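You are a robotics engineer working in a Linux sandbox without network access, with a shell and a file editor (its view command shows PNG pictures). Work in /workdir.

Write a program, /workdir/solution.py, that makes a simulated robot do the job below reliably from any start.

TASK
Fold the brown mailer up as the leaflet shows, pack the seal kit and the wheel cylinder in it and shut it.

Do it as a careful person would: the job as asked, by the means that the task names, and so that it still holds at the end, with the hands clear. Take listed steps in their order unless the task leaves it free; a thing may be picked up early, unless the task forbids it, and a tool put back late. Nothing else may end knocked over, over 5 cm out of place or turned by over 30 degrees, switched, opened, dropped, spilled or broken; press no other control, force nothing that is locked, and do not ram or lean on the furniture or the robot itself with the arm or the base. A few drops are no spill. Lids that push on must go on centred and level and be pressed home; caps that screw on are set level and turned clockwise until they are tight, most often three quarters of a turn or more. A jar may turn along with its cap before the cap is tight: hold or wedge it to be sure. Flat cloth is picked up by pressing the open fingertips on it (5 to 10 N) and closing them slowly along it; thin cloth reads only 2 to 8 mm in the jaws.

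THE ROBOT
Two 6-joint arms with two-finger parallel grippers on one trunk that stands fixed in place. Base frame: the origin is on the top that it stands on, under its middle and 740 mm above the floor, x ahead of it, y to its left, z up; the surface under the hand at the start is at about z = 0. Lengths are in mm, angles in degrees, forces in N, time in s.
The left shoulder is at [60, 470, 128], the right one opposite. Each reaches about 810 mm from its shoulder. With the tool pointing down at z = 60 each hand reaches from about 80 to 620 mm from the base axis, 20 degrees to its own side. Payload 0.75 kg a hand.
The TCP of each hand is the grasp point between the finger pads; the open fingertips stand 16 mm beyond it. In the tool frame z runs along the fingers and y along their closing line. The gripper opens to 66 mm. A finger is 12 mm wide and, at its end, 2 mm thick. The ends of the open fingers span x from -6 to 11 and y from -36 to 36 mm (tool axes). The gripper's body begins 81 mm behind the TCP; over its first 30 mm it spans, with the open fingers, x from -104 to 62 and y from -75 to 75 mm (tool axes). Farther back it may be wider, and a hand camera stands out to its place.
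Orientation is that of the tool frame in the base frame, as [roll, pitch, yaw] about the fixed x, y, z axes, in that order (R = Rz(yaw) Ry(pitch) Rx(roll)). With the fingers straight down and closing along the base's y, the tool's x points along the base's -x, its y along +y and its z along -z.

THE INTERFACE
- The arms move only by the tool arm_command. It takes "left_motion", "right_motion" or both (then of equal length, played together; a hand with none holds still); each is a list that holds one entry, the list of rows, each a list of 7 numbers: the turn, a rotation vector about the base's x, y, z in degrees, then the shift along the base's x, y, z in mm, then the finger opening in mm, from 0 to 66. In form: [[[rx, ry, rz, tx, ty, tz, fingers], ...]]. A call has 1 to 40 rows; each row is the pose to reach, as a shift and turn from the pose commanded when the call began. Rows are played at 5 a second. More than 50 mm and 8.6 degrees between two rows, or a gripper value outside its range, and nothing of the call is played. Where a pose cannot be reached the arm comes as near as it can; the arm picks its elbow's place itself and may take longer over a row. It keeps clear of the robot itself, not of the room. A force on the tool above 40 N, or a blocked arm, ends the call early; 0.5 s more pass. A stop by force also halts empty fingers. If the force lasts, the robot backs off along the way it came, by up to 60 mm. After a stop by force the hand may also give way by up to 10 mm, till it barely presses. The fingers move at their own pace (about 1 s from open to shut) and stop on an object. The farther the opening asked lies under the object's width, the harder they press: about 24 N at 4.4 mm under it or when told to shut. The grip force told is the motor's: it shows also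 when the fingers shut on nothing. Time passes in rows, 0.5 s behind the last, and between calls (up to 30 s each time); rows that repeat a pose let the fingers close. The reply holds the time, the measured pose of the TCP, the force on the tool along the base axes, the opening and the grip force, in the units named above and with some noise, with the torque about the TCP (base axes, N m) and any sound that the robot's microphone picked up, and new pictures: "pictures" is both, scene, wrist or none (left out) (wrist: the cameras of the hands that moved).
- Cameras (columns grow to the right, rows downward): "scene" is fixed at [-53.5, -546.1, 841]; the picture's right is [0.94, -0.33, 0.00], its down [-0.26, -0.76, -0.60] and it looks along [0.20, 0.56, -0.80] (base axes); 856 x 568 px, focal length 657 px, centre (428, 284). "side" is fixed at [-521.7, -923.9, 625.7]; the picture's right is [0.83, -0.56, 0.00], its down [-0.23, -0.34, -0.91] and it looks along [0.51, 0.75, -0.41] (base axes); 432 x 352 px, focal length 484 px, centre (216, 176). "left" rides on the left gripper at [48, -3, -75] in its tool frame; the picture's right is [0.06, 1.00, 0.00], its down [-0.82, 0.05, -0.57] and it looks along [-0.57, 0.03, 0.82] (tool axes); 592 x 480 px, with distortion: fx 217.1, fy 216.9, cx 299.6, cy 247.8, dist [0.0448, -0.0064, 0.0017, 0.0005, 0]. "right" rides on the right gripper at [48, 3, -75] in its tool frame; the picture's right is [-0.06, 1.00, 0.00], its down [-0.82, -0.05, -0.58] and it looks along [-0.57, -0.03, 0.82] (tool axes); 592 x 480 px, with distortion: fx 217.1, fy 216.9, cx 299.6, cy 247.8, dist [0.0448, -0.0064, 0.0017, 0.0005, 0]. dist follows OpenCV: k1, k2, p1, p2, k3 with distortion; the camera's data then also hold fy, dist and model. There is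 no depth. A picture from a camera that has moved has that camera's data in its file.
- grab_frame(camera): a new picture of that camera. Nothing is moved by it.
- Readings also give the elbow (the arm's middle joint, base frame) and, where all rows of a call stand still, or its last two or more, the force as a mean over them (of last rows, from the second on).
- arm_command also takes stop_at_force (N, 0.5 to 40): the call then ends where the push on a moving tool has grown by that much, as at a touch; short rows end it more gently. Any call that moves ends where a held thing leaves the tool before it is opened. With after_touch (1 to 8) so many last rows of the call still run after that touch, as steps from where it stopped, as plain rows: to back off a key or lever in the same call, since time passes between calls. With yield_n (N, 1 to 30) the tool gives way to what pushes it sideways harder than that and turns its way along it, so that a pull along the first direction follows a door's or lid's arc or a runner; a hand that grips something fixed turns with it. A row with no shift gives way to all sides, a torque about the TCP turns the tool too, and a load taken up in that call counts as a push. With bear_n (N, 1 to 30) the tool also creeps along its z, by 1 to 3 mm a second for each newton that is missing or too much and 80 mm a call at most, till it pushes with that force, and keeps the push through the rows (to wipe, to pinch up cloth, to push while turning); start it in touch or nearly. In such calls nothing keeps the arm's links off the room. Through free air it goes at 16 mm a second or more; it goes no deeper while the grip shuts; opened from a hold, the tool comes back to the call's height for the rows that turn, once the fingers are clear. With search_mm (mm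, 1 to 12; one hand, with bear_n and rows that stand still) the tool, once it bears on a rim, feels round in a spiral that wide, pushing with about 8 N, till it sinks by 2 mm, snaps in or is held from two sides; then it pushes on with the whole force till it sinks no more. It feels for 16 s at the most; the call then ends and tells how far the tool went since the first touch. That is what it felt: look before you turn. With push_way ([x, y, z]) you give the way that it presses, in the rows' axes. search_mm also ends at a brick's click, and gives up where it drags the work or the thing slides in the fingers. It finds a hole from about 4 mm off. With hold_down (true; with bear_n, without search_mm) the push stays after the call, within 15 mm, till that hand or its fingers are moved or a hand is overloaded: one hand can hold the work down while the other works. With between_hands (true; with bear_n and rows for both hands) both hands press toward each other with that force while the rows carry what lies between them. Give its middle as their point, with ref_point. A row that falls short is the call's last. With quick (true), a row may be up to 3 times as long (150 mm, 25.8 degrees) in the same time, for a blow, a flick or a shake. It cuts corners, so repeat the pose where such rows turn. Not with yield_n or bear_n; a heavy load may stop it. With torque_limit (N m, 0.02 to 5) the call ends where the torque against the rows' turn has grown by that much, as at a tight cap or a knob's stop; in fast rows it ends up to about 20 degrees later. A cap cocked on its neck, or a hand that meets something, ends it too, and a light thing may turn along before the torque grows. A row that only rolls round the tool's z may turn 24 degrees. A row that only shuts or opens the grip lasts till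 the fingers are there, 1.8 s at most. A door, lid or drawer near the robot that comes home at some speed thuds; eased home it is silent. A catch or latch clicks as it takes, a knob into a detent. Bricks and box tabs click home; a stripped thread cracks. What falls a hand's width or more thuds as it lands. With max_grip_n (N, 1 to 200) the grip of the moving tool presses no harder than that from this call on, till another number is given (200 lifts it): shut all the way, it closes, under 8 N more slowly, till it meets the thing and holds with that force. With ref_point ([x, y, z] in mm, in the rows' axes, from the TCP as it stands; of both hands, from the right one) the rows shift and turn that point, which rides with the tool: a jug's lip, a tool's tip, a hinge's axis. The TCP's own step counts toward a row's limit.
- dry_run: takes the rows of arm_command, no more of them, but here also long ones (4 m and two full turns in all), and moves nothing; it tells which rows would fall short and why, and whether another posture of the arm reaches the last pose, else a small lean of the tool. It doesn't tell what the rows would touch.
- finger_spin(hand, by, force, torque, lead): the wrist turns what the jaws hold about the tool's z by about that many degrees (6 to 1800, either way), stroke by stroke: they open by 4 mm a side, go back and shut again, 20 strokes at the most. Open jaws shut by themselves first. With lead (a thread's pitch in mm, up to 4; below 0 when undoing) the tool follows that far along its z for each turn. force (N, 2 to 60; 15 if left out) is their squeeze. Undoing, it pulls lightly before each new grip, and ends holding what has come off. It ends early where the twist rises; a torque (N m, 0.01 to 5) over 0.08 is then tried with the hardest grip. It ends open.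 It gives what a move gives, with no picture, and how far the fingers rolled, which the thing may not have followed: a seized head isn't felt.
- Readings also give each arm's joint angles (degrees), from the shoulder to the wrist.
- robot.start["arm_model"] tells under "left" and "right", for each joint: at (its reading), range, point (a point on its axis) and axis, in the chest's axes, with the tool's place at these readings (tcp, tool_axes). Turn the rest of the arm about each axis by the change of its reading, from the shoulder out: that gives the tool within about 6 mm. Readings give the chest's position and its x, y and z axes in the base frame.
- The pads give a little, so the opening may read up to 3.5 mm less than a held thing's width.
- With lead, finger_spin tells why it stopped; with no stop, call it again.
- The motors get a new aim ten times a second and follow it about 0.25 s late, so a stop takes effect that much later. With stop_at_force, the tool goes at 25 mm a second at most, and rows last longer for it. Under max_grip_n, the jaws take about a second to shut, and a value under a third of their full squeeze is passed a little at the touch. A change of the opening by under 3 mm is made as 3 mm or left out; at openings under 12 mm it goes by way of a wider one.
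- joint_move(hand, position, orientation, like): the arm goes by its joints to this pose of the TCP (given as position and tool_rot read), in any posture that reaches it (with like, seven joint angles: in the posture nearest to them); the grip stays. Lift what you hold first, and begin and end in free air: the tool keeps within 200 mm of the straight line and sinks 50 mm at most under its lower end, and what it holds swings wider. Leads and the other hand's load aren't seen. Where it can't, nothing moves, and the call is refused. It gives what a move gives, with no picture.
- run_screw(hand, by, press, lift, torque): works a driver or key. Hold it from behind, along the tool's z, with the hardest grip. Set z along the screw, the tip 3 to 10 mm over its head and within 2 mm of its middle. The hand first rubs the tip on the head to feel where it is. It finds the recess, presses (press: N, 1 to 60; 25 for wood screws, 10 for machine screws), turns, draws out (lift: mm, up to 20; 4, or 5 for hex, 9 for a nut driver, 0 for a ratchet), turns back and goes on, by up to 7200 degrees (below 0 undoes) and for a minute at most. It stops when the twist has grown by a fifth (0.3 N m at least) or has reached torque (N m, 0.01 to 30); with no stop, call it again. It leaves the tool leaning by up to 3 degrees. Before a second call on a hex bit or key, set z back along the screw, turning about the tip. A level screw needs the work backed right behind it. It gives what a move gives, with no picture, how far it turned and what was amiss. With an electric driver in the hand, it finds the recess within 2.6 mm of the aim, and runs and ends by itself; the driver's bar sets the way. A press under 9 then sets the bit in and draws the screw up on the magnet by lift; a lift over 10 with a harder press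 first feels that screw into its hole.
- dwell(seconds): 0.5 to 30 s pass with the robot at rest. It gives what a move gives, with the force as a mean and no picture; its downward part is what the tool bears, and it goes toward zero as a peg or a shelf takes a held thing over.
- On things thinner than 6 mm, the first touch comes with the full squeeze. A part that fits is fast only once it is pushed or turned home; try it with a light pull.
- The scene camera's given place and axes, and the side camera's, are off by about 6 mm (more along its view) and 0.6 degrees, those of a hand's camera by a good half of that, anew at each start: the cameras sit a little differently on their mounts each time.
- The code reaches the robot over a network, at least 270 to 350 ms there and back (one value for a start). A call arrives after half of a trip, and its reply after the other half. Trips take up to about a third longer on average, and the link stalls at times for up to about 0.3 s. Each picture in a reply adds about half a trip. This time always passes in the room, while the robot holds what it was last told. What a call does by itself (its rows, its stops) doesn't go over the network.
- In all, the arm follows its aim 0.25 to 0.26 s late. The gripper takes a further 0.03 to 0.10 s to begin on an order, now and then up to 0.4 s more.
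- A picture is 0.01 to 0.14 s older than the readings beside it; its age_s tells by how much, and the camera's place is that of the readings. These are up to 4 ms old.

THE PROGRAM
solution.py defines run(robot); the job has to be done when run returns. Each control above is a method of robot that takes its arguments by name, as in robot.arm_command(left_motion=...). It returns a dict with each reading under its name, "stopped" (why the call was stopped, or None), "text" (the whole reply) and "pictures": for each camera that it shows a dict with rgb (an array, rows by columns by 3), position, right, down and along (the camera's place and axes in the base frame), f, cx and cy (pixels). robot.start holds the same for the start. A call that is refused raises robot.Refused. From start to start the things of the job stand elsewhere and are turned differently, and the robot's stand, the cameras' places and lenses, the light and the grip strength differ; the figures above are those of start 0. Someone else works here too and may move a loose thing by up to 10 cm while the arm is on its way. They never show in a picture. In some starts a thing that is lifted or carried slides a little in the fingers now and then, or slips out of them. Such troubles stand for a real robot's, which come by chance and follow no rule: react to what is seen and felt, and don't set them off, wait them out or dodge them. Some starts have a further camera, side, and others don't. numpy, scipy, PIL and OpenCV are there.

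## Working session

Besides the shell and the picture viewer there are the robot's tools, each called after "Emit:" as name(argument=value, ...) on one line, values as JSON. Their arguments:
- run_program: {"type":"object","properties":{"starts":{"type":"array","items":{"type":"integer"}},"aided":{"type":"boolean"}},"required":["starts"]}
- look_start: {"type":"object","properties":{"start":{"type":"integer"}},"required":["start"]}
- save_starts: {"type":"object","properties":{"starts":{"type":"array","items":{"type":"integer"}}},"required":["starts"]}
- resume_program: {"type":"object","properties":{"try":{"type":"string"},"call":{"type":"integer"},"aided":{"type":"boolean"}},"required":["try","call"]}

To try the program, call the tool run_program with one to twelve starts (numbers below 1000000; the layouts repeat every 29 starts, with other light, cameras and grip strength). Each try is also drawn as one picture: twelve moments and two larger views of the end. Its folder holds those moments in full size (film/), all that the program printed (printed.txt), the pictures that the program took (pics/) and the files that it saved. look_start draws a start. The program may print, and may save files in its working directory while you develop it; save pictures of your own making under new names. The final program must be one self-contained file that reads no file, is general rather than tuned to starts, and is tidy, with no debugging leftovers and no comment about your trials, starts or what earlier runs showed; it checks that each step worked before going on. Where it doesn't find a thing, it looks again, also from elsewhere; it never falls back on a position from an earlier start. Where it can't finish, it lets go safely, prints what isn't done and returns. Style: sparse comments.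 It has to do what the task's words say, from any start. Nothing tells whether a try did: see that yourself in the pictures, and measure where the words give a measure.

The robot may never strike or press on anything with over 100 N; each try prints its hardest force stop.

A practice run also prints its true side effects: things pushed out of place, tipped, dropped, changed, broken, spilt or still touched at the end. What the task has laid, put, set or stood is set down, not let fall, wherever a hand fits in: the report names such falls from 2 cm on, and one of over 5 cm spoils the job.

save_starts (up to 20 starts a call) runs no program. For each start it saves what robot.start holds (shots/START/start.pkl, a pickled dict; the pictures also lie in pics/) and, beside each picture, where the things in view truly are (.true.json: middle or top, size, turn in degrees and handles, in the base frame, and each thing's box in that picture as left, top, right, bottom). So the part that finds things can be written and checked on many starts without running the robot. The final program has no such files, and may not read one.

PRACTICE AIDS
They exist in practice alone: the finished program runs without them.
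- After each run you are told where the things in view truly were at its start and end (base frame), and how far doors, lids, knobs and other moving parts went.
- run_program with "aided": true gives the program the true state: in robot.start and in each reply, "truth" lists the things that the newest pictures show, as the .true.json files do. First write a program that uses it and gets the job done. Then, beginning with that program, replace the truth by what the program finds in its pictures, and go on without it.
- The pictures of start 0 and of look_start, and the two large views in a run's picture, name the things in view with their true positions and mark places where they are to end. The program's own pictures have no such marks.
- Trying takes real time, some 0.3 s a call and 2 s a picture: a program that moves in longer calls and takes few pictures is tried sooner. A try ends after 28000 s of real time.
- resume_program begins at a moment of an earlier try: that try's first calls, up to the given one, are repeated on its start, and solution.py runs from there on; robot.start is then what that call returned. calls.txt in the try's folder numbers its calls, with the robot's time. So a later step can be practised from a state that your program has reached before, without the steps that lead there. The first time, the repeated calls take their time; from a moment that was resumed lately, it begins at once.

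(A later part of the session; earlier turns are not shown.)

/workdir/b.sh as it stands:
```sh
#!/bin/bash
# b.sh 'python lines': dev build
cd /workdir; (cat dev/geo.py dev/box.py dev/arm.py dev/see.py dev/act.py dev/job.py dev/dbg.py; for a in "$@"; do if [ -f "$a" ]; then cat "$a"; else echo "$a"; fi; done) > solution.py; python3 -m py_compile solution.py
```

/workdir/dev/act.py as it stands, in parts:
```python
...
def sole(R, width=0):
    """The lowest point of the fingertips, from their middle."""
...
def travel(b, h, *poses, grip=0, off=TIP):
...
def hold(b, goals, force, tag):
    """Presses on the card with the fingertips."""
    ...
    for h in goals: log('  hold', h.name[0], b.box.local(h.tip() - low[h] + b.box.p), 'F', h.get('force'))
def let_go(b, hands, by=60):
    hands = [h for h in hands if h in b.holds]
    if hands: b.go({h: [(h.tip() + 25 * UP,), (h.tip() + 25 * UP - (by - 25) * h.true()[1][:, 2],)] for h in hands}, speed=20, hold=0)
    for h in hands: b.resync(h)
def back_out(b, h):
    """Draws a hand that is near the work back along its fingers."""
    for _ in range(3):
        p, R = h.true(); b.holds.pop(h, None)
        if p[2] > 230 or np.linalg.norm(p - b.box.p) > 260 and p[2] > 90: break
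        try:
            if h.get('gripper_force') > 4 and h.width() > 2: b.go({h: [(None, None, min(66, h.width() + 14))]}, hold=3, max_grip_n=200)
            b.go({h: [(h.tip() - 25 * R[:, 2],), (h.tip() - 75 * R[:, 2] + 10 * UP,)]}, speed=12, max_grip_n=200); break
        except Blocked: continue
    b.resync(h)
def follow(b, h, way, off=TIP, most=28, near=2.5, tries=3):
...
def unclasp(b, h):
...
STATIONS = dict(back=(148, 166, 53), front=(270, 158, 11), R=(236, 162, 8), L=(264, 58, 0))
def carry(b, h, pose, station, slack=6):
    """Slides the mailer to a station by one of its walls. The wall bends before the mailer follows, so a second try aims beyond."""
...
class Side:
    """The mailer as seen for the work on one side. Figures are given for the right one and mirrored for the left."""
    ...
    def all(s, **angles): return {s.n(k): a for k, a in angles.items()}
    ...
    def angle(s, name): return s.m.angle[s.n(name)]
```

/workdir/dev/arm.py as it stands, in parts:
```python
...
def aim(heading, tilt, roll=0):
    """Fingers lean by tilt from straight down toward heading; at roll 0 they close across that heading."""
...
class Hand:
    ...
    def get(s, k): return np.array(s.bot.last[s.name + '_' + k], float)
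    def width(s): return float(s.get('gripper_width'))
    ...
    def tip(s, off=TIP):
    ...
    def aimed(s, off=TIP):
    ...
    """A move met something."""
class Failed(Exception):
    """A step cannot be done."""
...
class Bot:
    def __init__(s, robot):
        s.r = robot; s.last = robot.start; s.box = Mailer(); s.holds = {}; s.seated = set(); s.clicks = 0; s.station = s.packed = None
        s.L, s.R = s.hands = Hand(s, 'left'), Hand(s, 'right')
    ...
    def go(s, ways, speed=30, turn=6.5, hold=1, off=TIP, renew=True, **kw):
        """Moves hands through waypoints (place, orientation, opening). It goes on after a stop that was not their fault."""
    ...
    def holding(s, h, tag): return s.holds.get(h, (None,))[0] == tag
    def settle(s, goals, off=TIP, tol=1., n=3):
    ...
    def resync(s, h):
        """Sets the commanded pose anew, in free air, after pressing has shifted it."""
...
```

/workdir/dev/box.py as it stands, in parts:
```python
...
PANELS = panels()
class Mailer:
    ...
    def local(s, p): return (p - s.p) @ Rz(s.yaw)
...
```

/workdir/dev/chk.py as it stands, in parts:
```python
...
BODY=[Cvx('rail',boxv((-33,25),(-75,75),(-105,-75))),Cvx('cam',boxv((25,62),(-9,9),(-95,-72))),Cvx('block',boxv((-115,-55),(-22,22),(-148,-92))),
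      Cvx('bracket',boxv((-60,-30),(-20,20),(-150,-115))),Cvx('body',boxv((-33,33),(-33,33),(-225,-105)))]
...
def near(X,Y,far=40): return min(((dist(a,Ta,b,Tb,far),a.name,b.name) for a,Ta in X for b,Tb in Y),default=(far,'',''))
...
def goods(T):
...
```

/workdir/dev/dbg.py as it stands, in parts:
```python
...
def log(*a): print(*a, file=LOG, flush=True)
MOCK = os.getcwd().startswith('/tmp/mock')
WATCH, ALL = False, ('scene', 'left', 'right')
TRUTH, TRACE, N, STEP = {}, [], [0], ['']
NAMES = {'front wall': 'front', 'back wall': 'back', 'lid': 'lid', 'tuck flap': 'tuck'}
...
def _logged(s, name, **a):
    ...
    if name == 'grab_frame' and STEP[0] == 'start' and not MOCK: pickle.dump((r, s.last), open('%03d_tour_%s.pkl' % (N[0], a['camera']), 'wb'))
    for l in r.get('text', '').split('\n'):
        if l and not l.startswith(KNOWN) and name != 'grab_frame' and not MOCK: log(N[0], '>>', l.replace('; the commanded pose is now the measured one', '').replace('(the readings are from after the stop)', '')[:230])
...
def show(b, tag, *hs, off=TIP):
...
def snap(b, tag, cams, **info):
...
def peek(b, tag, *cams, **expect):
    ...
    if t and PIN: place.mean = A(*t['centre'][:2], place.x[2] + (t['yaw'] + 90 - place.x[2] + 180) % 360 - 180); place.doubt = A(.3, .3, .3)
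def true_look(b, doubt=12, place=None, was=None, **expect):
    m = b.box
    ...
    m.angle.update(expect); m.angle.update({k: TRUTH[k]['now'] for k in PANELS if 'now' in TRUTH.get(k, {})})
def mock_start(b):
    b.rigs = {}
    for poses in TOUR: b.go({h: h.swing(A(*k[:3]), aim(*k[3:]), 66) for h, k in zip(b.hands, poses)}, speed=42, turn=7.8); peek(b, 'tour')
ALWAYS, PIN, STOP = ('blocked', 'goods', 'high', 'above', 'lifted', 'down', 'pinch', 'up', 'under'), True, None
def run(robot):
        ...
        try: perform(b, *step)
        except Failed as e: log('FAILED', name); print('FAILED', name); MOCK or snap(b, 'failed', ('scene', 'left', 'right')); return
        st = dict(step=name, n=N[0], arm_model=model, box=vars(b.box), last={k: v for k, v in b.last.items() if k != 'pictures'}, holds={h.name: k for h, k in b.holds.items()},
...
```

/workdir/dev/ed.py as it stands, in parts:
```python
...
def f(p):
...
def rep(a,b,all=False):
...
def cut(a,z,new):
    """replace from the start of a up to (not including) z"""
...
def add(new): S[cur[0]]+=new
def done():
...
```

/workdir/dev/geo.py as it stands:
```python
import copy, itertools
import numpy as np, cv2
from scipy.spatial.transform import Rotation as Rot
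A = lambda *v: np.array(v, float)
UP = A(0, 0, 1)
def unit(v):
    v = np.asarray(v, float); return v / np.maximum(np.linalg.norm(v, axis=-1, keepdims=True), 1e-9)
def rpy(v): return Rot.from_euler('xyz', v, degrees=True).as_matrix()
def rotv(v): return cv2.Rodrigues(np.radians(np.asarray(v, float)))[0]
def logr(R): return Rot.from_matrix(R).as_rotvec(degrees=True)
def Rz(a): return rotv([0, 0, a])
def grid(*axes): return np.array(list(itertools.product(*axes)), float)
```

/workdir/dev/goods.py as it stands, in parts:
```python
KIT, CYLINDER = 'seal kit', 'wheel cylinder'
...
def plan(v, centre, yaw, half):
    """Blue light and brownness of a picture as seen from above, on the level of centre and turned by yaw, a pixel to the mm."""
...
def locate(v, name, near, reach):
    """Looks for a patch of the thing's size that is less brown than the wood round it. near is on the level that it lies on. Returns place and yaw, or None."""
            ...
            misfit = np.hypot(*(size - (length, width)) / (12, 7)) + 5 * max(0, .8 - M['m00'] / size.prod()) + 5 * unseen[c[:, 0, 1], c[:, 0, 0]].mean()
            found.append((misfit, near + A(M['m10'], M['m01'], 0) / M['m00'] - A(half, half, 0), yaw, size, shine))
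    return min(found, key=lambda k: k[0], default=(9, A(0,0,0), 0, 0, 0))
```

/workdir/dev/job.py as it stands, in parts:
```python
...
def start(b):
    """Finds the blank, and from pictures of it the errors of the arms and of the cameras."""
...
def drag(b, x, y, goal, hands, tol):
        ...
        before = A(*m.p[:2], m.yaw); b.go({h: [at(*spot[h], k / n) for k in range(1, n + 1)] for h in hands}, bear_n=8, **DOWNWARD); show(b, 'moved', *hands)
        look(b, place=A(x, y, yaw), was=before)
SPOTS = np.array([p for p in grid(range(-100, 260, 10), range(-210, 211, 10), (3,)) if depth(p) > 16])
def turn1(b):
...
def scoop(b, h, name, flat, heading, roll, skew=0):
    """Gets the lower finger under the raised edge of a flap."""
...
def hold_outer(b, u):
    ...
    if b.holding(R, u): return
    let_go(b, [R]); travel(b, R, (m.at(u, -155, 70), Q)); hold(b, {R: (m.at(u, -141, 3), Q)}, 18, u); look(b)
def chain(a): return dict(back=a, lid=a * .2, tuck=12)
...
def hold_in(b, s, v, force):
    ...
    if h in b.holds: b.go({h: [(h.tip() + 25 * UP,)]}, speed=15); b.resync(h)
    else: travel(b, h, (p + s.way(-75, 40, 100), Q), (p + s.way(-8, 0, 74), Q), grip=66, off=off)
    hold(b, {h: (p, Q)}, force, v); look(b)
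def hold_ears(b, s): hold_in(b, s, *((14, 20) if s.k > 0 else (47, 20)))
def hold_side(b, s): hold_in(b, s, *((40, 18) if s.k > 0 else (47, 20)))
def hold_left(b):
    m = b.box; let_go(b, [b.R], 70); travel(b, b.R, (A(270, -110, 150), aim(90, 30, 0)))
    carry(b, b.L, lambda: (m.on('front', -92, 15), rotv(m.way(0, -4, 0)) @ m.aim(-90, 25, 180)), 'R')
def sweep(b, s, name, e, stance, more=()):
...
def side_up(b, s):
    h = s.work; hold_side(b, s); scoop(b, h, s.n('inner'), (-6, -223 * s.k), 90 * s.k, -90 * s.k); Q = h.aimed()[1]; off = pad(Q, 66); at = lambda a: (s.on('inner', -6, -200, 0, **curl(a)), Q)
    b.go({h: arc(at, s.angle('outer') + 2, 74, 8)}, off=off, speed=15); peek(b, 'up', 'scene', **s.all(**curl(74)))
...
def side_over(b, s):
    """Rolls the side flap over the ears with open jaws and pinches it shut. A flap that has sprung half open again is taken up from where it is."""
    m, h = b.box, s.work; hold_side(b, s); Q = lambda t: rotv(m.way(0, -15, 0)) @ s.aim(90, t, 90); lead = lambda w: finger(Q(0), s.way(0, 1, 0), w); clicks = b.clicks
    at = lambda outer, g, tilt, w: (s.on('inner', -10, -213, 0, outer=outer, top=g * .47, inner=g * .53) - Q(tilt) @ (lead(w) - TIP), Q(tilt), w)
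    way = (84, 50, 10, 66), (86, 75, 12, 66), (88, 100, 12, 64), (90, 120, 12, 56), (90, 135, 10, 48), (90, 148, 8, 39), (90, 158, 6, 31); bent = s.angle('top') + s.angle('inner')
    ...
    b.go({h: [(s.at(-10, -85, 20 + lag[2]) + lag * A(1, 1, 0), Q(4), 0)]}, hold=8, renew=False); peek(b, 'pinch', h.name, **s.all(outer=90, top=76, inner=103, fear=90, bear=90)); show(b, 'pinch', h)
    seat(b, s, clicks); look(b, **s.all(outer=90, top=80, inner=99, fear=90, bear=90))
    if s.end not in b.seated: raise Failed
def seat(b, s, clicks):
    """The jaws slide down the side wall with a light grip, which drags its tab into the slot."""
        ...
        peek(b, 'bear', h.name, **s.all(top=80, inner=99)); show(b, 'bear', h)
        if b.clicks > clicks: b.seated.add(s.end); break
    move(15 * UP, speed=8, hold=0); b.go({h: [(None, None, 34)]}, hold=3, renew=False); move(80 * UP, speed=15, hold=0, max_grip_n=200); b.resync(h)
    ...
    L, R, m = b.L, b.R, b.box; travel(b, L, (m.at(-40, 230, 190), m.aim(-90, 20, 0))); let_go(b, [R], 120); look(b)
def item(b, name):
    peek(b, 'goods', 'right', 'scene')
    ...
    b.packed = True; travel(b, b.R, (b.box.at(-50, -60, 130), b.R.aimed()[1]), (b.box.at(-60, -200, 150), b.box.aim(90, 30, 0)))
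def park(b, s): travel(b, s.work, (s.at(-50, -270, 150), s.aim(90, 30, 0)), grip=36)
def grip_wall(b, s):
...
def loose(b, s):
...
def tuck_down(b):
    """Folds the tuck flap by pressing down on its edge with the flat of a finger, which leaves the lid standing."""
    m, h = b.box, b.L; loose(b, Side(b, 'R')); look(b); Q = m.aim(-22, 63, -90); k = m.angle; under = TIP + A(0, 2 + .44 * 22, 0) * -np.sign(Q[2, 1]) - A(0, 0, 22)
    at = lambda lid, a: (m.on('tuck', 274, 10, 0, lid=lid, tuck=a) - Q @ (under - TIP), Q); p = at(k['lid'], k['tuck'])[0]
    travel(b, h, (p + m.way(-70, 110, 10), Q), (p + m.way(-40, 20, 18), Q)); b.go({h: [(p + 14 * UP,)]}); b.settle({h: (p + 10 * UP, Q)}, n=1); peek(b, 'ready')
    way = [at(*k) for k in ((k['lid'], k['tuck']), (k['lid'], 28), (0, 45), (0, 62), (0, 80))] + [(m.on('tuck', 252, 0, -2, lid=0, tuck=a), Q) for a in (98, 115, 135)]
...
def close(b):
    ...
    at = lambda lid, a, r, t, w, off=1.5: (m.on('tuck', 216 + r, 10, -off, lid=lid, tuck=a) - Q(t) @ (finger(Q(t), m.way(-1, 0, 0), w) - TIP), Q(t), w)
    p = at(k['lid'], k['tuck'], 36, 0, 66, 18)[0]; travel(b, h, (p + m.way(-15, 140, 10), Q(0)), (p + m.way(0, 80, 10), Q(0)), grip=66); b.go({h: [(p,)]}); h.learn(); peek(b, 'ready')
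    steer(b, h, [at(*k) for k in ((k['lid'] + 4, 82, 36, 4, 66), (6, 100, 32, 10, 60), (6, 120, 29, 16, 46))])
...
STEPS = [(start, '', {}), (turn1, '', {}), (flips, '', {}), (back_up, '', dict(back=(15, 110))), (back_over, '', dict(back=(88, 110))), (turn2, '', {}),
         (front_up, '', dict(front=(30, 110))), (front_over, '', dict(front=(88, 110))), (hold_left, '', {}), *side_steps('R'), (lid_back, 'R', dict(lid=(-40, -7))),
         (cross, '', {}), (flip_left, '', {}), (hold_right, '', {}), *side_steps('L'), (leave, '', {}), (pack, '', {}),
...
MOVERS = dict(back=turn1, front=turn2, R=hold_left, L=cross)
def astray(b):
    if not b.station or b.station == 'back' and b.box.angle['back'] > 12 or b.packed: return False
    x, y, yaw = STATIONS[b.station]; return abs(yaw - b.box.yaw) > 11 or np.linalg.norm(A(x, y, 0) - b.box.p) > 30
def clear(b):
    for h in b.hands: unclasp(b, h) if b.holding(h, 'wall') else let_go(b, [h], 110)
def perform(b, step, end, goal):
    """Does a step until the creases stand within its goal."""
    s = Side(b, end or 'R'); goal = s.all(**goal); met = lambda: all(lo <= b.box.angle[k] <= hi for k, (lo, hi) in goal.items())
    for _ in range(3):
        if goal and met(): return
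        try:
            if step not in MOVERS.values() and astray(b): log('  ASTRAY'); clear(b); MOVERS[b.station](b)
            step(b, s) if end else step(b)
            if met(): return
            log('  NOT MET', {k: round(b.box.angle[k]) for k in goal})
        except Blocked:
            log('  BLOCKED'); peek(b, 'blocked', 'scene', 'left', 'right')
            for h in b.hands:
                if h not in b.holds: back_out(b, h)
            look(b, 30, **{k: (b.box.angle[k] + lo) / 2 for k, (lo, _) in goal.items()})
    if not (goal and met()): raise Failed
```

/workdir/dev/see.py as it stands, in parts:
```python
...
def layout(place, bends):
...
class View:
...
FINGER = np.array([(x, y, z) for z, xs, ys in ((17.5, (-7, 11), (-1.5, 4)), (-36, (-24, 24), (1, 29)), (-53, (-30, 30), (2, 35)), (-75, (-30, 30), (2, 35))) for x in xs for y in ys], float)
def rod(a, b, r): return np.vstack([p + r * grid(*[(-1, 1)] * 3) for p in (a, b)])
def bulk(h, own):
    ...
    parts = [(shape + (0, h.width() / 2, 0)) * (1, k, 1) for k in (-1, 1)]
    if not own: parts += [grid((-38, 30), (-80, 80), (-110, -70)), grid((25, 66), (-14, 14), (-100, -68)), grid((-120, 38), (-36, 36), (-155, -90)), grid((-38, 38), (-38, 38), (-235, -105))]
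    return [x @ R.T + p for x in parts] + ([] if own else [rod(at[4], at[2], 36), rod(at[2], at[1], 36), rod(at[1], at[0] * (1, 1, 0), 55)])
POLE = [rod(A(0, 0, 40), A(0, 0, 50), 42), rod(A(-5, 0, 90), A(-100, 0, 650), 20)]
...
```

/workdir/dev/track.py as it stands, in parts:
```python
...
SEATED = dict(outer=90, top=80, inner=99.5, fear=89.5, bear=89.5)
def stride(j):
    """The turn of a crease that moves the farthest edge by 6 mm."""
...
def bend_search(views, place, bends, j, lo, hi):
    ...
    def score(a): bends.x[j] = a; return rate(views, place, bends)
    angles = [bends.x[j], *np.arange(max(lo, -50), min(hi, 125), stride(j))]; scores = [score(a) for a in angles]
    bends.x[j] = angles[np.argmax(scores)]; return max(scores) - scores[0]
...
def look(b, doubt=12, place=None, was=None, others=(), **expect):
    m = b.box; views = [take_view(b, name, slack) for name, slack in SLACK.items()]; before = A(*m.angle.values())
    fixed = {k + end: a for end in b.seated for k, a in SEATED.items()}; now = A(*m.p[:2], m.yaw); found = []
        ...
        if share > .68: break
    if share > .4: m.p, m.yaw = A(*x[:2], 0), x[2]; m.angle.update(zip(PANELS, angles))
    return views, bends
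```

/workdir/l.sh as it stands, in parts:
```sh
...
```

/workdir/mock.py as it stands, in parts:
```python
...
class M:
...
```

View /tmp/v.png

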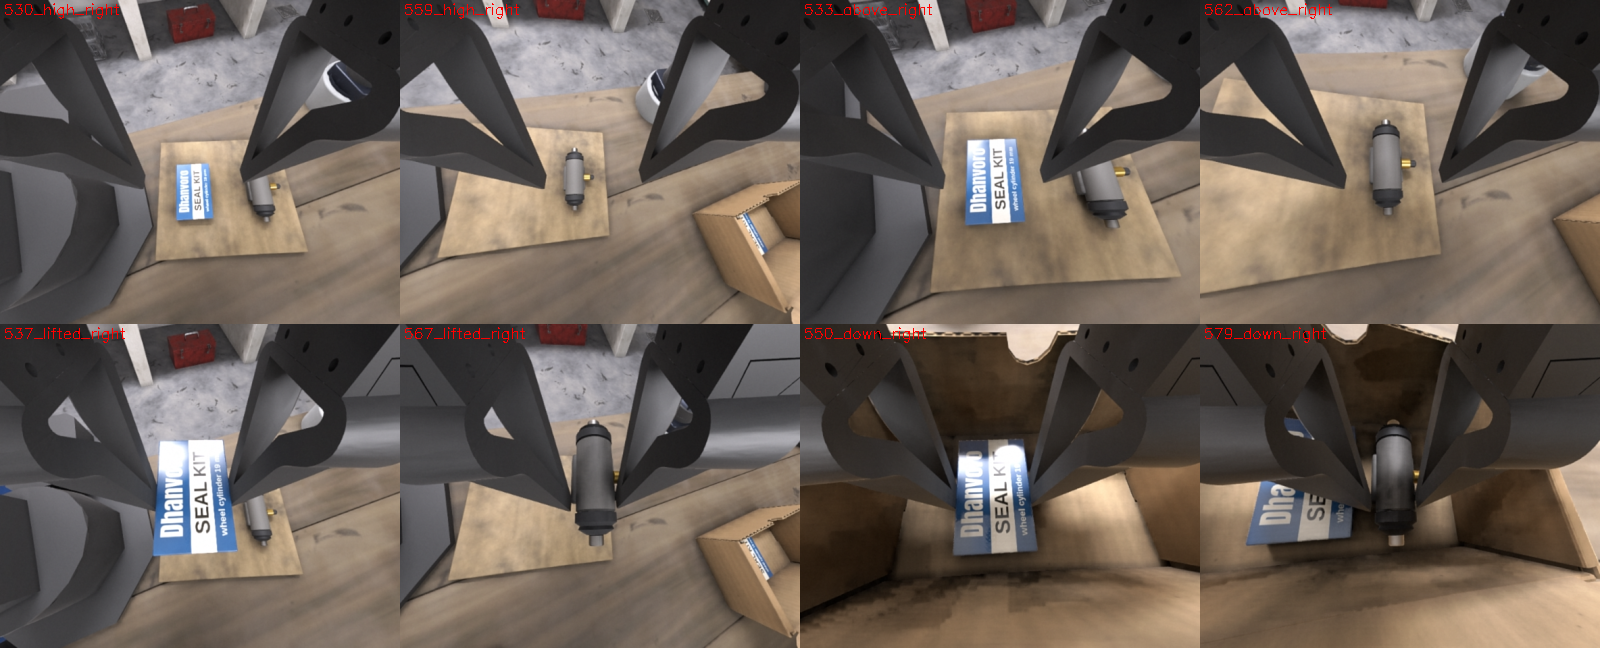

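```bash
cd /workdir; cat dev/vt.py; ./a.sh t58 pack pack | head -40
```

```text
"""vision test helpers"""
import sys,os,time; sys.path.insert(0,'/workdir/dev')
import util; from util import pickle,glob,json
for f in('geo','box','arm','see'): exec(compile(open(f'/workdir/dev/{f}.py').read(),f,'exec'))
np.set_printoptions(precision=1,suppress=True,linewidth=200)
class Rb:
    def __init__(s,start): s.start=start
def mkview(b,name,c,rigs,slack):
    h={'left':b.L,'right':b.R}.get(name)
    for k in (b.L,b.R): k.real=k.kin.warped(rigs[k.name].x)
    return View(c,rigs[name],h,POLE+[x for k in(b.L,b.R) for x in bulk(k,k is h)],slack)
def newrigs(): return {k:Guess(np.zeros(18),SCENE_DOUBT if k=='scene' else ARM_DOUBT) for k in('left','right','scene')}
log=print
def draw(v,bends,W=440,card=False,text=''):
    F=layout(v.place.x,bends.x);im=v.rgb.copy()
    if card: im=np.uint8(np.nan_to_num(v.img[...,2:])*255).repeat(3,2)
    im[v.mask>0]=im[v.mask>0]*.6+(0,0,70);M=np.array([[W/592,0,0],[0,W/592,0]])
    if not v.hand:
        c=F[1][0]+(0,0,40)+F[0][0][:,0]*40;q=v.pixel(c);s=W/2/(260*v.K[0,0]/np.linalg.norm(c-v.p));M=np.array([[s,0,W/2-q[0]*s],[0,s,W*.405-q[1]*s]])
    im=cv2.warpAffine(im,M,(W,int(W*.81)),flags=cv2.INTER_AREA);f=getattr(v,'found',None)
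    if f:
        P=np.einsum('nij,nj->ni',F[0][f['k']],f['at'])+F[1][f['k']]
        for q,w,m,c in zip(v.pixel(P),f['w'],f.get('miss',f['w']*0),f['clear']): cv2.circle(im,tuple(np.int32((M@A(*q,1))*16)),20,(0,230,0) if w>.25 and abs(m)<1.6 else (255,0,0) if c else (0,200,255),-1,cv2.LINE_AA,4)
    cv2.putText(im,text,(3,14),0,.5,(255,255,0),1);return im

pack: 524goods (272,54,0) lid=-14 tuck=17 fearL=90 outerL=90 topL=80 fearR=90 bearR=90 outerR=90 topR=80 innerR=99; 530high front=89 back=89 bearL=90 innerL=99; 
```

```bash
cd /workdir; df -h . | tail -1; du -sh runs; ls runs/080_start58/pics | head -5; ls runs/080_start58/pics | wc -l; cp dev/job.py dev/old/job_c12.py; cp dev/track.py dev/old/track_c12.py; cp dev/goods.py dev/old/goods_c12.py; cat a.sh l.sh; cat dev/tt.py
```

```text
/dev/vda        252G  9.4G   72G  12% /
7.8G	runs
000_left.json
000_left.png
000_right.json
000_right.png
000_scene.json
432
#!/bin/bash
# a.sh RUN FIRST LAST [regex]: short form of a log: events, and the angles that changed
./l.sh "$1" "$2" "$3" | grep -E " t [0-9]|==|>>|FAIL|BLOCK|NOT MET|UNREA|REFUS|WRONG|${4:-zzzz}" | python3 -c "
import sys,re
A={};P=None
for l in sys.stdin:
    l=l.rstrip();k=re.match(r'(\d+) (\S+) t [\d.]+ (\(.*?\)|None) ?(.*)',l)
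    if l.startswith('=='): print('\n'+l[3:],end=': ');continue
    if not k: print('{'+re.sub(r' +',' ',l).replace('the force on the tool passed its limit at ','').replace('stopped in row ','row').replace('[ ','[').strip()[:130]+'}',end=' ');continue
    n=dict(x.split('=') for x in k[4].split());p=re.findall(r'-?\d+(?=\.0)|\d+(?=\)$)',k[3]);p=','.join(p[:2]+p[3:4]+[x for x in p[4:] if x!='0'])
    o=(('('+p+') ' if p!=P else '')+' '.join(a+'='+v for a,v in n.items() if abs(int(v)-A.get(a,0))>1)).strip();P=p
    if o: print(k[1]+('' if k[2]=='look' else k[2]),o,end='; ')
    A.update({a:int(v) for a,v in n.items() if abs(int(v)-A.get(a,0))>1})
print()"
#!/bin/bash
# l.sh [start or run pattern] [first step] [last step]
d=$(ls -td /workdir/runs/*${1}/ | head -1); awk -v a="== $2" -v z="== $3" 'BEGIN{p=(a=="== ")} $0==a{p=1} /^==/{if(q)exit; if($0==z)q=1} p' ${d}log.txt
"""tt.py RUNS... : closed-loop tracker test. env V=1 verbose, I=3,4 draw these looks, OPEN=1 prior from truth"""
from tl import *
exec(compile(open('/workdir/dev/track.py').read(),'track.py','exec'))
cv2.setNumThreads(1)
DRAW=[int(i) for i in os.environ.get('I','').split(',') if i]; ims=[]; V=os.environ.get('V')
def one(run):
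    st,fs=looks(run); dp=np.zeros(3); da=dict.fromkeys(PANELS,0.); out=[]; rows=[]; carry={}; t0=time.process_time()
    for i,f in enumerate(fs):
        if DRAW and i>max(DRAW): break
        L=load(f,st); b=L['b']; m=b.box; vars(m).update(copy.deepcopy(L['prior'])); T=L['true']; a=L['args']
        if carry: b.rigs=carry['rigs']; vars(b).update(carry['bot'])
        m.p=m.p+A(*dp[:2],0); m.yaw+=dp[2]
        for k in PANELS: m.angle[k]+=da[k]
        if a.get('was') is not None: a['was']=a['was']+dp
        b.seated={e for e in 'LR' if T.angle['inner'+e]>80 and T.angle['top'+e]>66 and T.angle['outer'+e]>85}
        if L['step'][:9]=='side_over' and L['step'][-1] not in b.seated and a.get('inner'+L['step'][-1],0)>=90: e=L['step'][-1]; a['others']=[{'outer'+e:o,'top'+e:t,'inner'+e:i} for o,t,i in ((55,58,39),(44,34,82))]
        if L['step']=='hold_left' and a.get('place') is not None: a['front']=86
        views,bends=look(b,**a); carry=dict(rigs=b.rigs,bot={k:v for k,v in vars(b).items() if k in('tones',)})
        e=A(*T.local(m.p)[:2],m.yaw-T.yaw); d={k:m.angle[k]-T.angle[k] for k in PANELS}; known={k for k in PANELS if 'now' in L['T'].get(k,{})}
        if not os.environ.get('OPEN'): dp=A(*(m.p-T.p)[:2],m.yaw-T.yaw); da=d
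        rows.append((L['step'],e,{k:d[k] for k in known}))
        bad={k:'%.0f/%.0f'%(m.angle[k],T.angle[k]) for k in known if abs(d[k])>(3 if k in('front','back') else 12 if k[:3] in('top','inn') else 6)}
        if V or bad or np.abs(e).max()>2.5: out.append('%d %s %s %s %s'%(i,L['step'],e,support(views),' '.join(k+'='+v for k,v in sorted(bad.items()))))
        if i in DRAW: ims.extend(draw(v,bends,W=int(os.environ.get('W',500)),card=bool(os.environ.get('C')),text='%d %s %s'%(i,L['step'],support([v]))) for v in views[:3])
    return run,out,rows,(time.process_time()-t0)/max(1,len(rows))
runs=[os.path.basename(d) for p in sys.argv[1:] for d in sorted(glob.glob('/workdir/runs/'+p))]
if DRAW: R=[one(r) for r in runs]; util.save(util.grid(ims,3))
else:
    from multiprocessing import Pool
    R=Pool(2).map(one,runs,1)
rows=[x for r in R for x in r[2]]
for run,out,rr,t in R:
    print('==',run,len(rr),'looks, %.2f s each, %d flagged'%(t,len(out)))
    for l in (out if not DRAW else [l for l in out if int(l.split()[0]) in DRAW])[:int(os.environ.get('N',12))]: print('  ',l)
E=np.abs([r[1] for r in rows]); print('pose p50',np.percentile(E,50,0),'p95',np.percentile(E,95,0),'max',E.max(0))
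S={}
for r in rows: S.setdefault(r[0],[]).append([*r[1],r[2].get('front',np.nan),r[2].get('back',np.nan)])
if os.environ.get('B'): print('; '.join('%s %s'%(k,np.nanmedian(x,0)) for k,x in S.items()))
print(' '.join('%s %.1f/%.1f/%.0f'%(k,*np.percentile(np.abs(x),(50,95,100))) for k in PANELS for x in [[r[2][k] for r in rows if k in r[2]]] if x))
```

```bash
cd /workdir; sed -i 's#dev/see.py dev/act.py#dev/see.py dev/track.py dev/goods.py dev/act.py#' b.sh; cd dev; cat > /tmp/e.py <<'EOF'
from ed import *
f('dev/arm.py')
rep('''class Failed(Exception):''','''class Lost(Blocked):
    """The mailer is not where it was thought to be."""
class Failed(Exception):''')
rep("s.seated = set(); s.clicks = 0; s.station = s.packed = None","s.seated, s.packed = set(), set(); s.clicks = 0; s.station = s.load = None")
f('dev/see.py')
rep('''def rod(a, b, r)''','''BODY = [((-38, 30), (-80, 80), (-110, -70)), ((25, 66), (-14, 14), (-100, -68)), ((-120, 38), (-36, 36), (-155, -90)), ((-38, 38), (-38, 38), (-235, -105))]
def rod(a, b, r)''')
cut("    if not own: parts += [grid((-38, 30)","    return [x @ R.T","    if not own: parts += [grid(*part) for part in BODY]\n")
f('dev/track.py')
rep("def stride(j):","LIMITS = [dict(outer=(-15, 96), front=(-5, 106), back=(-5, 106), lid=(-45, 101)).get(k.rstrip('LR'), (-75, 125)) for k in PANELS]\ndef stride(j):")
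rep("max(lo, -50), min(hi, 125)","max(lo, LIMITS[j][0]), min(hi, LIMITS[j][1])")
rep("    m = b.box; views = [take_view",'''    """Updates the mailer from all cameras. expect gives the creases that were bent, others further shapes that it may have, place where it was slid to."""
    m = b.box; views = [take_view''')
cut("    if share > .4:",None,'''    log('  seen %.2f' % share, len(found))
    if share <= .4: m.angle.update(expect); raise Lost
    m.p, m.yaw = A(*x[:2], 0), x[2]; m.angle.update(zip(PANELS, angles))
    if place is None and (np.linalg.norm((x - now)[:2]) > 35 or abs(x[2] - now[2]) > 12): raise Lost
''')
f('dev/goods.py')
rep(", yaw, size, shine))\n    return min(found, key=lambda k: k[0], default=(9, A(0,0,0), 0, 0, 0))\n",''', yaw))
    return min((k for k in found if k[0] < 2), key=lambda k: k[0], default=(0, None))[1:] if found and min(k[0] for k in found) < 2 else None
''')
cut("    return min((k for k in found",None,'''    misfit, *place = min(found, key=lambda k: k[0], default=(9,))
    return place if misfit < 2 else None
def slide(v, name, centre, yaw):
    """How far along its length a held thing lies from centre, which is under its middle. It has to hang over card."""
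    length, height = {KIT: (72, 16), CYLINDER: (86, 14)}[name]; brown = plan(v, centre + height * UP, yaw, 80)[1][78:83].mean(0); shifts = np.arange(-24, 25)
    rise = lambda x: np.clip(np.nan_to_num(brown[x + 1:x + 6].mean() - brown[x - 5:x].mean()), -.4, .4)
    score = np.array([rise(80 + d + length // 2) - rise(80 + d - length // 2) for d in shifts]) - .004 * np.abs(shifts)
    return shifts[score.argmax()] if score.max() > .3 else 0
''')
f('dev/act.py')
cut("def let_go(","def back_out(",'''def let_go(b, hands, by=60):
    """Lifts off the card. Shut fingertips rock on the way, as they can catch in it."""
    hands = [h for h in hands if h in b.holds]
    def way(h):
        p, R = h.tip(), h.aimed()[1]; rock = [(p + z * UP, R @ rotv([0, a, 0])) for z, a in ((8, 0), (13, 11), (18, -11)) if h.grip == 0]
        return rock + [(p + 25 * UP, R), (p + 25 * UP - (by - 25) * R[:, 2],)]
    if hands: b.go({h: way(h) for h in hands}, speed=20, hold=0)
    for h in hands: b.resync(h)
def sink(b, h, z):
    """Lowers the hand in small steps till it rests on something, or down to z."""
    lag = lambda: h.tip()[2] - h.aimed()[0][2]; free = lag()
    while h.aimed()[0][2] > z and lag() < free + 2: b.go({h: [(h.aimed()[0] - 1.8 * UP,)]}, hold=0)
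    log('  sank', h.tip(), 'lag %.1f %.1f' % (free, lag()), h.get('force'))
''')
rep("def carry(b, h, pose, station, slack=6):","def carry(b, h, pose, station, slack=6, **expect):")
rep("look(b, place=A(x, y, yaw), was=before)\nclass Side","look(b, place=A(x, y, yaw), was=before, **expect)\nclass Side")
f('dev/job.py')
rep("travel(b, R, (m.at(u, -155, 70), Q)); hold(","travel(b, R, (m.at(u, -155, 70), Q)); look(b); hold(")
rep("(p + s.way(-8, 0, 74), Q), grip=66, off=off)\n    hold(b, {h: (p, Q)}","(p + s.way(-8, 0, 74), Q), grip=66, off=off); look(b)\n    hold(b, {h: (s.at(-30, v, 3), Q)}")
rep("@ m.aim(-90, 25, 180)), 'R')","@ m.aim(-90, 25, 180)), 'R', front=86)")
rep("    h = s.work; hold_side(b, s); scoop(","    h = s.work; b.clicks = 0; hold_side(b, s); scoop(")
rep("; clicks = b.clicks\n","\n")
rep('''    seat(b, s, clicks); look(b, **s.all(outer=90, top=80, inner=99, fear=90, bear=90))
    if s.end not in b.seated: raise Failed
def seat(b, s, clicks):''','''    seat(b, s); sprung = [] if s.end in b.seated else [s.all(outer=55, top=58, inner=39), s.all(outer=44, top=34, inner=82)]
    if sprung: travel(b, h, (s.at(-10, -110, 165), Q(4)), (s.at(-10, -230, 130), s.aim(90, 45, 0)), grip=66)
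    look(b, others=sprung, **s.all(outer=90, top=76, inner=103, fear=90, bear=90))
def seat(b, s):''')
rep("if b.clicks > clicks:","if b.clicks:")
cut("def item(","def park(",'''BOARD = 12
GOODS = {KIT: dict(along=4, lean=0, width=46, v=-19), CYLINDER: dict(along=17, lean=12, width=26, v=37)}
def sight(b, name, near, reach): return locate(take_view(b, 'right', SLACK['right']), name, A(*near[:2], BOARD), reach)
def in_tray(m, p): return (np.abs(m.local(p)[:2]) < (54, 86)).all()
def seek(b, name):
    """Looks for a thing from several places."""
    for p in (A(210, -170, 210), A(150, -260, 210), A(290, -270, 210), A(230, -50, 240), A(170, -130, 150)):
        travel(b, b.R, (A(*b.R.tip()[:2], max(b.R.tip()[2], 170)), b.R.aimed()[1]), (p, aim(90, 0, 0)), grip=66); found = sight(b, name, A(180, -130), 290); log('  seek', name, found)
        if found: return found
def awkward(b, p, R):
    """The cost of a pose of the right hand: how far its wrist rolls, and how near its body comes to the pole and the mailer."""
    q = b.R.real.solve(p, R); F = layout(A(*b.box.p[:2], b.box.yaw), b.box.angle.values()); rim = np.einsum('nij,nj->ni', F[0][RIM_PANEL, :, :2], RIM_AT) + F[1][RIM_PANEL]
    room = lambda P: min(np.linalg.norm(P - np.clip(P, *np.transpose(part)), axis=1).min() for part in BODY)
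    gap = min(room((np.linspace((0, 0, 60), (-45, 0, 330), 20) - p) @ R) - 40, room((rim - p) @ R))
    return 999 if q is None else abs(q[5]) + 20 * max(0, abs(q[5]) - 150) + 12 * max(0, 25 - gap)
def grasp(name, yaw): return Rz(yaw) @ rotv([GOODS[name]['lean'], 0, 0]) @ aim(0, 13 + GOODS[name]['along'] / 3, 180)
def laden(h, name): return -6 < h.width() - GOODS[name]['width'] < 19
def pick(b, name, p, yaw):
    """Takes a thing across its width, beside its middle. Returns how high above its foot the fingertips are, or None."""
    h, k = b.R, GOODS[name]; spot = lambda z, a=0: p + Rz(yaw + a) @ A(k['along'], 0, z); yaw += min((0, 180), key=lambda a: awkward(b, spot(20, a), grasp(name, yaw + a)))
    travel(b, h, (spot(160), grasp(name, yaw)), grip=66)
    for z, doubt in ((110, 30), (48, 12)):
        b.go({h: [(spot(z), grasp(name, yaw))]}, speed=20); h.learn(); found = sight(b, name, p, 45); log('  sight', z, found)
        if not found or np.linalg.norm(found[0] - p) > doubt: return None
        p, yaw = found[0], yaw + (found[1] - yaw + 90) % 180 - 90
    Q = grasp(name, yaw); b.settle({h: (spot(34), Q)}); b.go({h: [(spot(22),), (spot(14), Q, k['width'] + 17)]}, speed=8); sink(b, h, -4)
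    low = -sole(Q, h.grip)[2]; b.settle({h: (h.tip() + 1.5 * UP, Q)}, n=1); b.go({h: [(None, None, 0)]}, hold=7); show(b, 'grip', h)
    if not laden(h, name): b.go({h: [(None, None, 66)]}, hold=4); return None
    b.load = name; b.go({h: [(h.aimed()[0] + 130 * UP,)]}, speed=15); peek(b, 'lifted', 'right')
    return low + 1.5
def set_down(b, h, z):
    """Lowers what the hand holds till it rests, and lets go."""
    sink(b, h, z); show(b, 'down', h); peek(b, 'down', 'right'); b.go({h: [(None, None, min(66, h.width() + 12))]}, hold=4); b.load = None; b.go({h: [(h.aimed()[0] + 90 * UP,)]}, speed=15)
def stow(b, name, low):
    """Carries the held thing into the tray. Tells whether it got there."""
    m, h, k = b.box, b.R, GOODS[name]; shift = 0; pose = lambda z: (m.at(k['along'] - shift, k['v'], 3 + low + z), grasp(name, m.yaw))
    for _ in range(3):
        try:
            p, Q = pose(85); way = [(A(*h.tip()[:2], 140), h.aimed()[1]), (p + m.way(-10, -60, 30), Q), (p, Q)]
            travel(b, h, *way[2 * in_tray(m, h.tip()):]); look(b)
            if not laden(h, name): return False
            b.settle({h: pose(80)}); shift = slide(take_view(b, 'right', SLACK['right']), name, h.tip() - m.way(k['along'], 0, low), m.yaw); log('  slide', shift)
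            b.settle({h: pose(72)}, n=2); b.go({h: [pose(24)]}, speed=12); b.settle({h: pose(20)}, n=1, tol=2); b.go({h: [pose(9)]}, speed=6)
            if not laden(h, name): return False
            set_down(b, h, low - 3); return True
        except Blocked:
            if not b.load: return True
            b.go({h: [(A(*h.tip()[:2], 120),)]}, speed=12)
    raise Failed
def put(b, name):
    m, h = b.box, b.R; fell = None
    for _ in range(6):
        found = seek(b, name)
        if in_tray(m, found[0]) if found else fell: return
        if not found: continue
        try: low = pick(b, name, *found)
        except Blocked: low = None; back_out(b, h)
        if low and laden(h, name) and stow(b, name, low): return
        b.load = None; fell = fell or low and in_tray(m, h.tip())
    raise Failed
def pack(b):
    m, h = b.box, b.R
    for name in GOODS:
        if name not in b.packed: put(b, name); b.packed.add(name); placed(b, name)
    travel(b, h, (m.at(-50, -60, 130), h.aimed()[1]), (m.at(-60, -200, 150), m.aim(90, 30, 0))); look(b)
''')
rep("loose(b, Side(b, 'R')); look(b); Q = m.aim(-22","loose(b, Side(b, 'R')); Q = m.aim(-22")
rep("(p + m.way(-40, 20, 18), Q)); b.go({h: [(p + 14 * UP,)]})","(p + m.way(-55, 65, 14), Q)); look(b); p = at(k['lid'], k['tuck'])[0]\n    b.go({h: [(p + m.way(-40, 20, 18),), (p + 14 * UP,)]})")
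rep("(p + m.way(0, 80, 10), Q(0)), grip=66); b.go({h: [(p,)]}); h.learn()","(p + m.way(0, 110, 10), Q(0)), grip=66); look(b)\n    p = at(k['lid'], k['tuck'], 36, 0, 66, 18)[0]; b.go({h: [(p + m.way(0, 80, 10),), (p,)]}); h.learn()")
cut("def astray(",None,'''def astray(b):
    if not b.station or b.station == 'back' and b.box.angle['back'] > 12: return False
    x, y, yaw = STATIONS[b.station]; return max(abs(yaw - b.box.yaw) / 11, np.linalg.norm(A(x, y, 0) - b.box.p) / 30) > (1.6 if b.packed else 1)
def clear(b):
    for h in b.hands: unclasp(b, h) if b.holding(h, 'wall') else let_go(b, [h], 110)
def recover(b, lost, **expect):
    """Draws the hands back and finds the mailer anew, if need be from further off."""
    for k in range(4):
        try:
            if lost: clear(b)
            for h in b.hands:
                if h not in b.holds: back_out(b, h)
            for h, y in zip(b.hands, (330, -90)) if k else ():
                travel(b, h, (A(*h.tip()[:2], max(h.tip()[2], 200)), h.aimed()[1]), (A(190 + 45 * k, y, 240), aim(-90 * np.sign(y), 15, 0)), grip=66)
            return look(b, 30, **expect)
        except Blocked: lost = True
    raise Failed
def perform(b, step, end, goal):
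    """Does a step until the creases stand within its goal."""
    s = Side(b, end or 'R'); goal = s.all(**goal); within = lambda: all(lo <= b.box.angle[k] <= hi for k, (lo, hi) in goal.items())
    met = lambda: within() and (step is not side_over or end in b.seated)
    for _ in range(4):
        if goal and met(): return
        try:
            if step not in MOVERS.values() and astray(b): log('  ASTRAY'); clear(b); MOVERS[b.station](b)
            step(b, s) if end else step(b)
            if met(): return
            log('  NOT MET', {k: round(b.box.angle[k]) for k in goal})
        except Blocked as cause:
            log('  BLOCKED', type(cause).__name__); peek(b, 'blocked', 'scene', 'left', 'right')
            if step is start: raise Failed
            recover(b, isinstance(cause, Lost), **{k: (b.box.angle[k] + lo) / 2 for k, (lo, _) in goal.items()})
    if not (goal and within()): raise Failed
    if not met(): b.seated.add(end); print('A side wall is shut, but its tab was not heard to click.')
def withdraw(b):
    for _ in range(2):
        try:
            if b.load: set_down(b, b.R, 0)
            clear(b)
            for h in b.hands: back_out(b, h)
            return
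        except Blocked: continue
def run(robot):
    b = Bot(robot)
    for step, end, goal in STEPS:
        try: perform(b, step, end, goal)
        except (Failed, robot.Refused, np.linalg.LinAlgError):
            todo = ['folding the tray'] * (len(b.seated) < 2) + ['packing the ' + name for name in GOODS if name not in b.packed] + ['shutting the lid']
            print('Stopped at %s. Not done: %s.' % (step.__name__, ', '.join(todo))); break
    withdraw(b)
''')
f('dev/dbg.py')
rep("    for l in r.get('text'","    if name == 'grab_frame' and KEEP and not MOCK: pickle.dump((r, dict(s.last, step=STEP[0], **KEEP)), open('%03d_%s_%s.pkl' % (N[0], KEEP['tag'], a['camera']), 'wb'))\n    for l in r.get('text'")
rep("TRUTH, TRACE, N, STEP = {}, [], [0], ['']","TRUTH, KEEP, N, STEP = {}, {}, [0], ['']")
cut("def true_look(","def mock_start(",'''_look, _sight, _slide, _take_view = look, sight, slide, take_view
def look(b, doubt=12, place=None, was=None, others=(), **expect):
    m = b.box
    if MOCK: return b.r.expect(b, STEP[0] + ':look', dict(expect, **({} if place is None else dict(pose=place))))
    TRUTH.clear(); KEEP.update(tag='look', box=copy.deepcopy(vars(m)), holds=[h.name for h in b.holds], seated=set(b.seated), args=dict(doubt=doubt, place=place, was=was, others=others, **expect))
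    try: _look(b, doubt, place, was, others, **expect)
    finally:
        KEEP.clear(); t = TRUTH.get('brown mailer'); now = {k: TRUTH[k]['now'] for k in PANELS if 'now' in TRUTH.get(k, {})} if t else m.angle
        log(N[0], 'look', 't', b.last['time_s'], (t['centre'], t['yaw'] + 90, t['tilt']) if t else ([*map(float, m.p.round())], round(m.yaw), 0), ' '.join('%s=%.0f' % x for x in now.items() if abs(x[1]) >= 1.5))
        if t:
            e = A(*((m.p - t['centre']) @ Rz(m.yaw))[:2], (m.yaw - t['yaw'] - 90 + 180) % 360 - 180)
            bad = ['%s=%.0f/%.0f' % (k, m.angle[k], a) for k, a in now.items() if abs(m.angle[k] - a) > (3.5 if k in ('front', 'back') else 14 if k[:3] in ('top', 'inn') else 7)]
            log('  WRONG' if bad or np.abs(e).max() > 3.5 else '  fine', e, *bad)
def true_place(b, name):
    t = TRUTH.get(name) or {t['name']: t for t in b.r.start.get('truth') or []}.get(name)
    return t and [A(*t['centre'][:2], BOARD) + Rz(t['yaw']) @ A(0, 6.5 * (name != KIT), 0), t['yaw']]
def sight(b, name, near, reach):
    if MOCK: peek(b, 'sight'); return true_place(b, name)
    KEEP.update(tag='sight', name=name, near=near, reach=reach); r = _sight(b, name, near, reach); KEEP.clear(); t = true_place(b, name)
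    if r and t: log('  sight error', (r[0] - t[0]) @ Rz(t[1]), round((r[1] - t[1] + 90) % 180 - 90))
    return r
if MOCK: take_view = lambda *a: None; slide = lambda *a: 0; laden = lambda *a: True
def placed(b, name):
    peek(b, 'goods', 'right', 'scene'); log('  PLACED', name, TRUTH.get(name) and (b.box.local(A(*TRUTH[name]['centre'])), TRUTH[name]['yaw'], TRUTH[name]['tilt']))
''')
rep("ALWAYS, PIN, STOP = ('blocked', 'goods', 'high', 'above', 'lifted', 'down', 'pinch', 'up', 'under'), True, None","ALWAYS, PIN, STOP = ('blocked', 'goods', 'lifted'), False, None")
rep("MOCK or snap(b, 'failed', ('scene', 'left', 'right')); return","MOCK or snap(b, 'failed', ('scene', 'left', 'right')); break")
add("    withdraw(b); peek(b, 'end')\n")
done()
EOF
python3 /tmp/e.py; cd ..; ./b.sh; SUM=1 ./mock.py 6
```

```text
FAIL KeyError('scene') [('turn1', 615, 'b.go({h: h.swing(p + 90 * UP, Q, 0) for h, (p, Q) in goals().items()}); before = m.p; look'), ('look', 419, 'm = b.box; views = [take_view(b, name, slack) for name, slack in SLACK.items()]; before = '), ('take_view', 376, "return View(b.call('grab_frame', camera=name)['pictures'][name], b.rigs[name], hand, hidde")]


left [  19.  -59.   92.  -58.   37. -135.] [136.  17. 162.  77. 106.  65.] maxstep [9. 9. 5. 6. 7. 7.]
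right [  50.  -15.   36.  -38.   22. -103.] [ 81.  38. 129.  43. 104.  59.] maxstep [ 5.  9. 20.  9. 12. 13.]Traceback (most recent call last):
  File "/tmp/e.py", line 1, in <module>
    from ed import *
ModuleNotFoundError: No module named 'ed'
```

```bash
cd /workdir/dev; python3 - < /tmp/e.py; cd ..; ./b.sh; SUM=1 ./mock.py 6
```

```text
FAIL TypeError('iteration over a 0-d array') [('pack', 888, 'if name not in b.packed: put(b, name); b.packed.add(name); placed(b, name)'), ('put', 880, 'try: low = pick(b, name, *found)'), ('pick', 844, "h, k = b.R, GOODS[name]; spot = lambda z, a=0: p + Rz(yaw + a) @ A(k['along'], 0, z); yaw ")]
flips lwp 6; flips lfix 20(rail/polefoot); back_over lway 2(tip/tuck); back_over hh 22(rail/block); turn2 rlow 5(cam/table); front_over lfix 11(block/pole); ear_b2R hh 12(cam/rail); ear_fR rwp 5; side_overR hh 17(cam/rail); ear_b2L hh 18(rail/cam); side_overL hh 18(rail/cam)
turn1 r l11:-3; back_up l l2:-4,l14:-4,l24:-2,l27:1,l10:3; back_over l l14:-15,l24:-1; turn2 r l11:-3; front_up r l11:0; hold_left r l11:-2; ear_b1R r l11:-8,g22:4; ear_fR r g22:0; back_uprightR r l11:-9
left [  -4.  -59.   62.  -61.   16. -152.] [136.  40. 163. 139. 106. 157.] maxstep [11.  9.  8. 20. 10. 17.]
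right [  44.  -25.   36.  -55.   15. -133.] [ 81.  49. 132. 129. 104. 133.] maxstep [ 5.  9. 20. 14. 12. 13.]
```

```bash
cd /workdir; grep -oE "^(def|class) \w+|^[A-Z_0-9a-z, ]+=" dev/chk.py | tr '\n' ' '; sed -i 's/\bBODY\b/HAND_BODY/g' dev/see.py dev/job.py; ./b.sh; SUM=1 ./mock.py 6
```

```text
def boxv class Cvx def dist     R= def fing     L= FING= BODY= FORE= ring= FIX= ARMBASE= PAN= I3= def hand_parts     p,R,_,pt=     out= def box_parts def near def lowest def leaflet     R= def goods     a,b= def draw     f=     im=             V=                 m=                 k=                 m= mock ok
flips lwp 6; flips lfix 20(rail/polefoot); back_over lway 2(tip/tuck); back_over hh 22(rail/block); turn2 rlow 5(cam/table); front_over lfix 11(block/pole); ear_b2R hh 12(cam/rail); ear_fR rwp 5; side_overR hh 17(cam/rail); ear_b2L hh 18(rail/cam); side_overL hh 18(rail/cam)
turn1 r l11:-3; back_up l l2:-4,l14:-4,l24:-2,l27:1,l10:3; back_over l l14:-15,l24:-1; turn2 r l11:-3; front_up r l11:0; hold_left r l11:-2; ear_b1R r l11:-8,g22:4; ear_fR r g22:0; back_uprightR r l11:-9; wingR r l4:3
left [  -4.  -59.   62.  -82.   16. -152.] [136.  40. 163. 139. 106. 157.] maxstep [11.  9.  8. 20. 10. 20.]
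right [  31.  -25.   36.  -55.   15. -133.] [ 95.  49. 138. 129. 104. 133.] maxstep [ 5.  9. 20. 14. 12. 19.]
```

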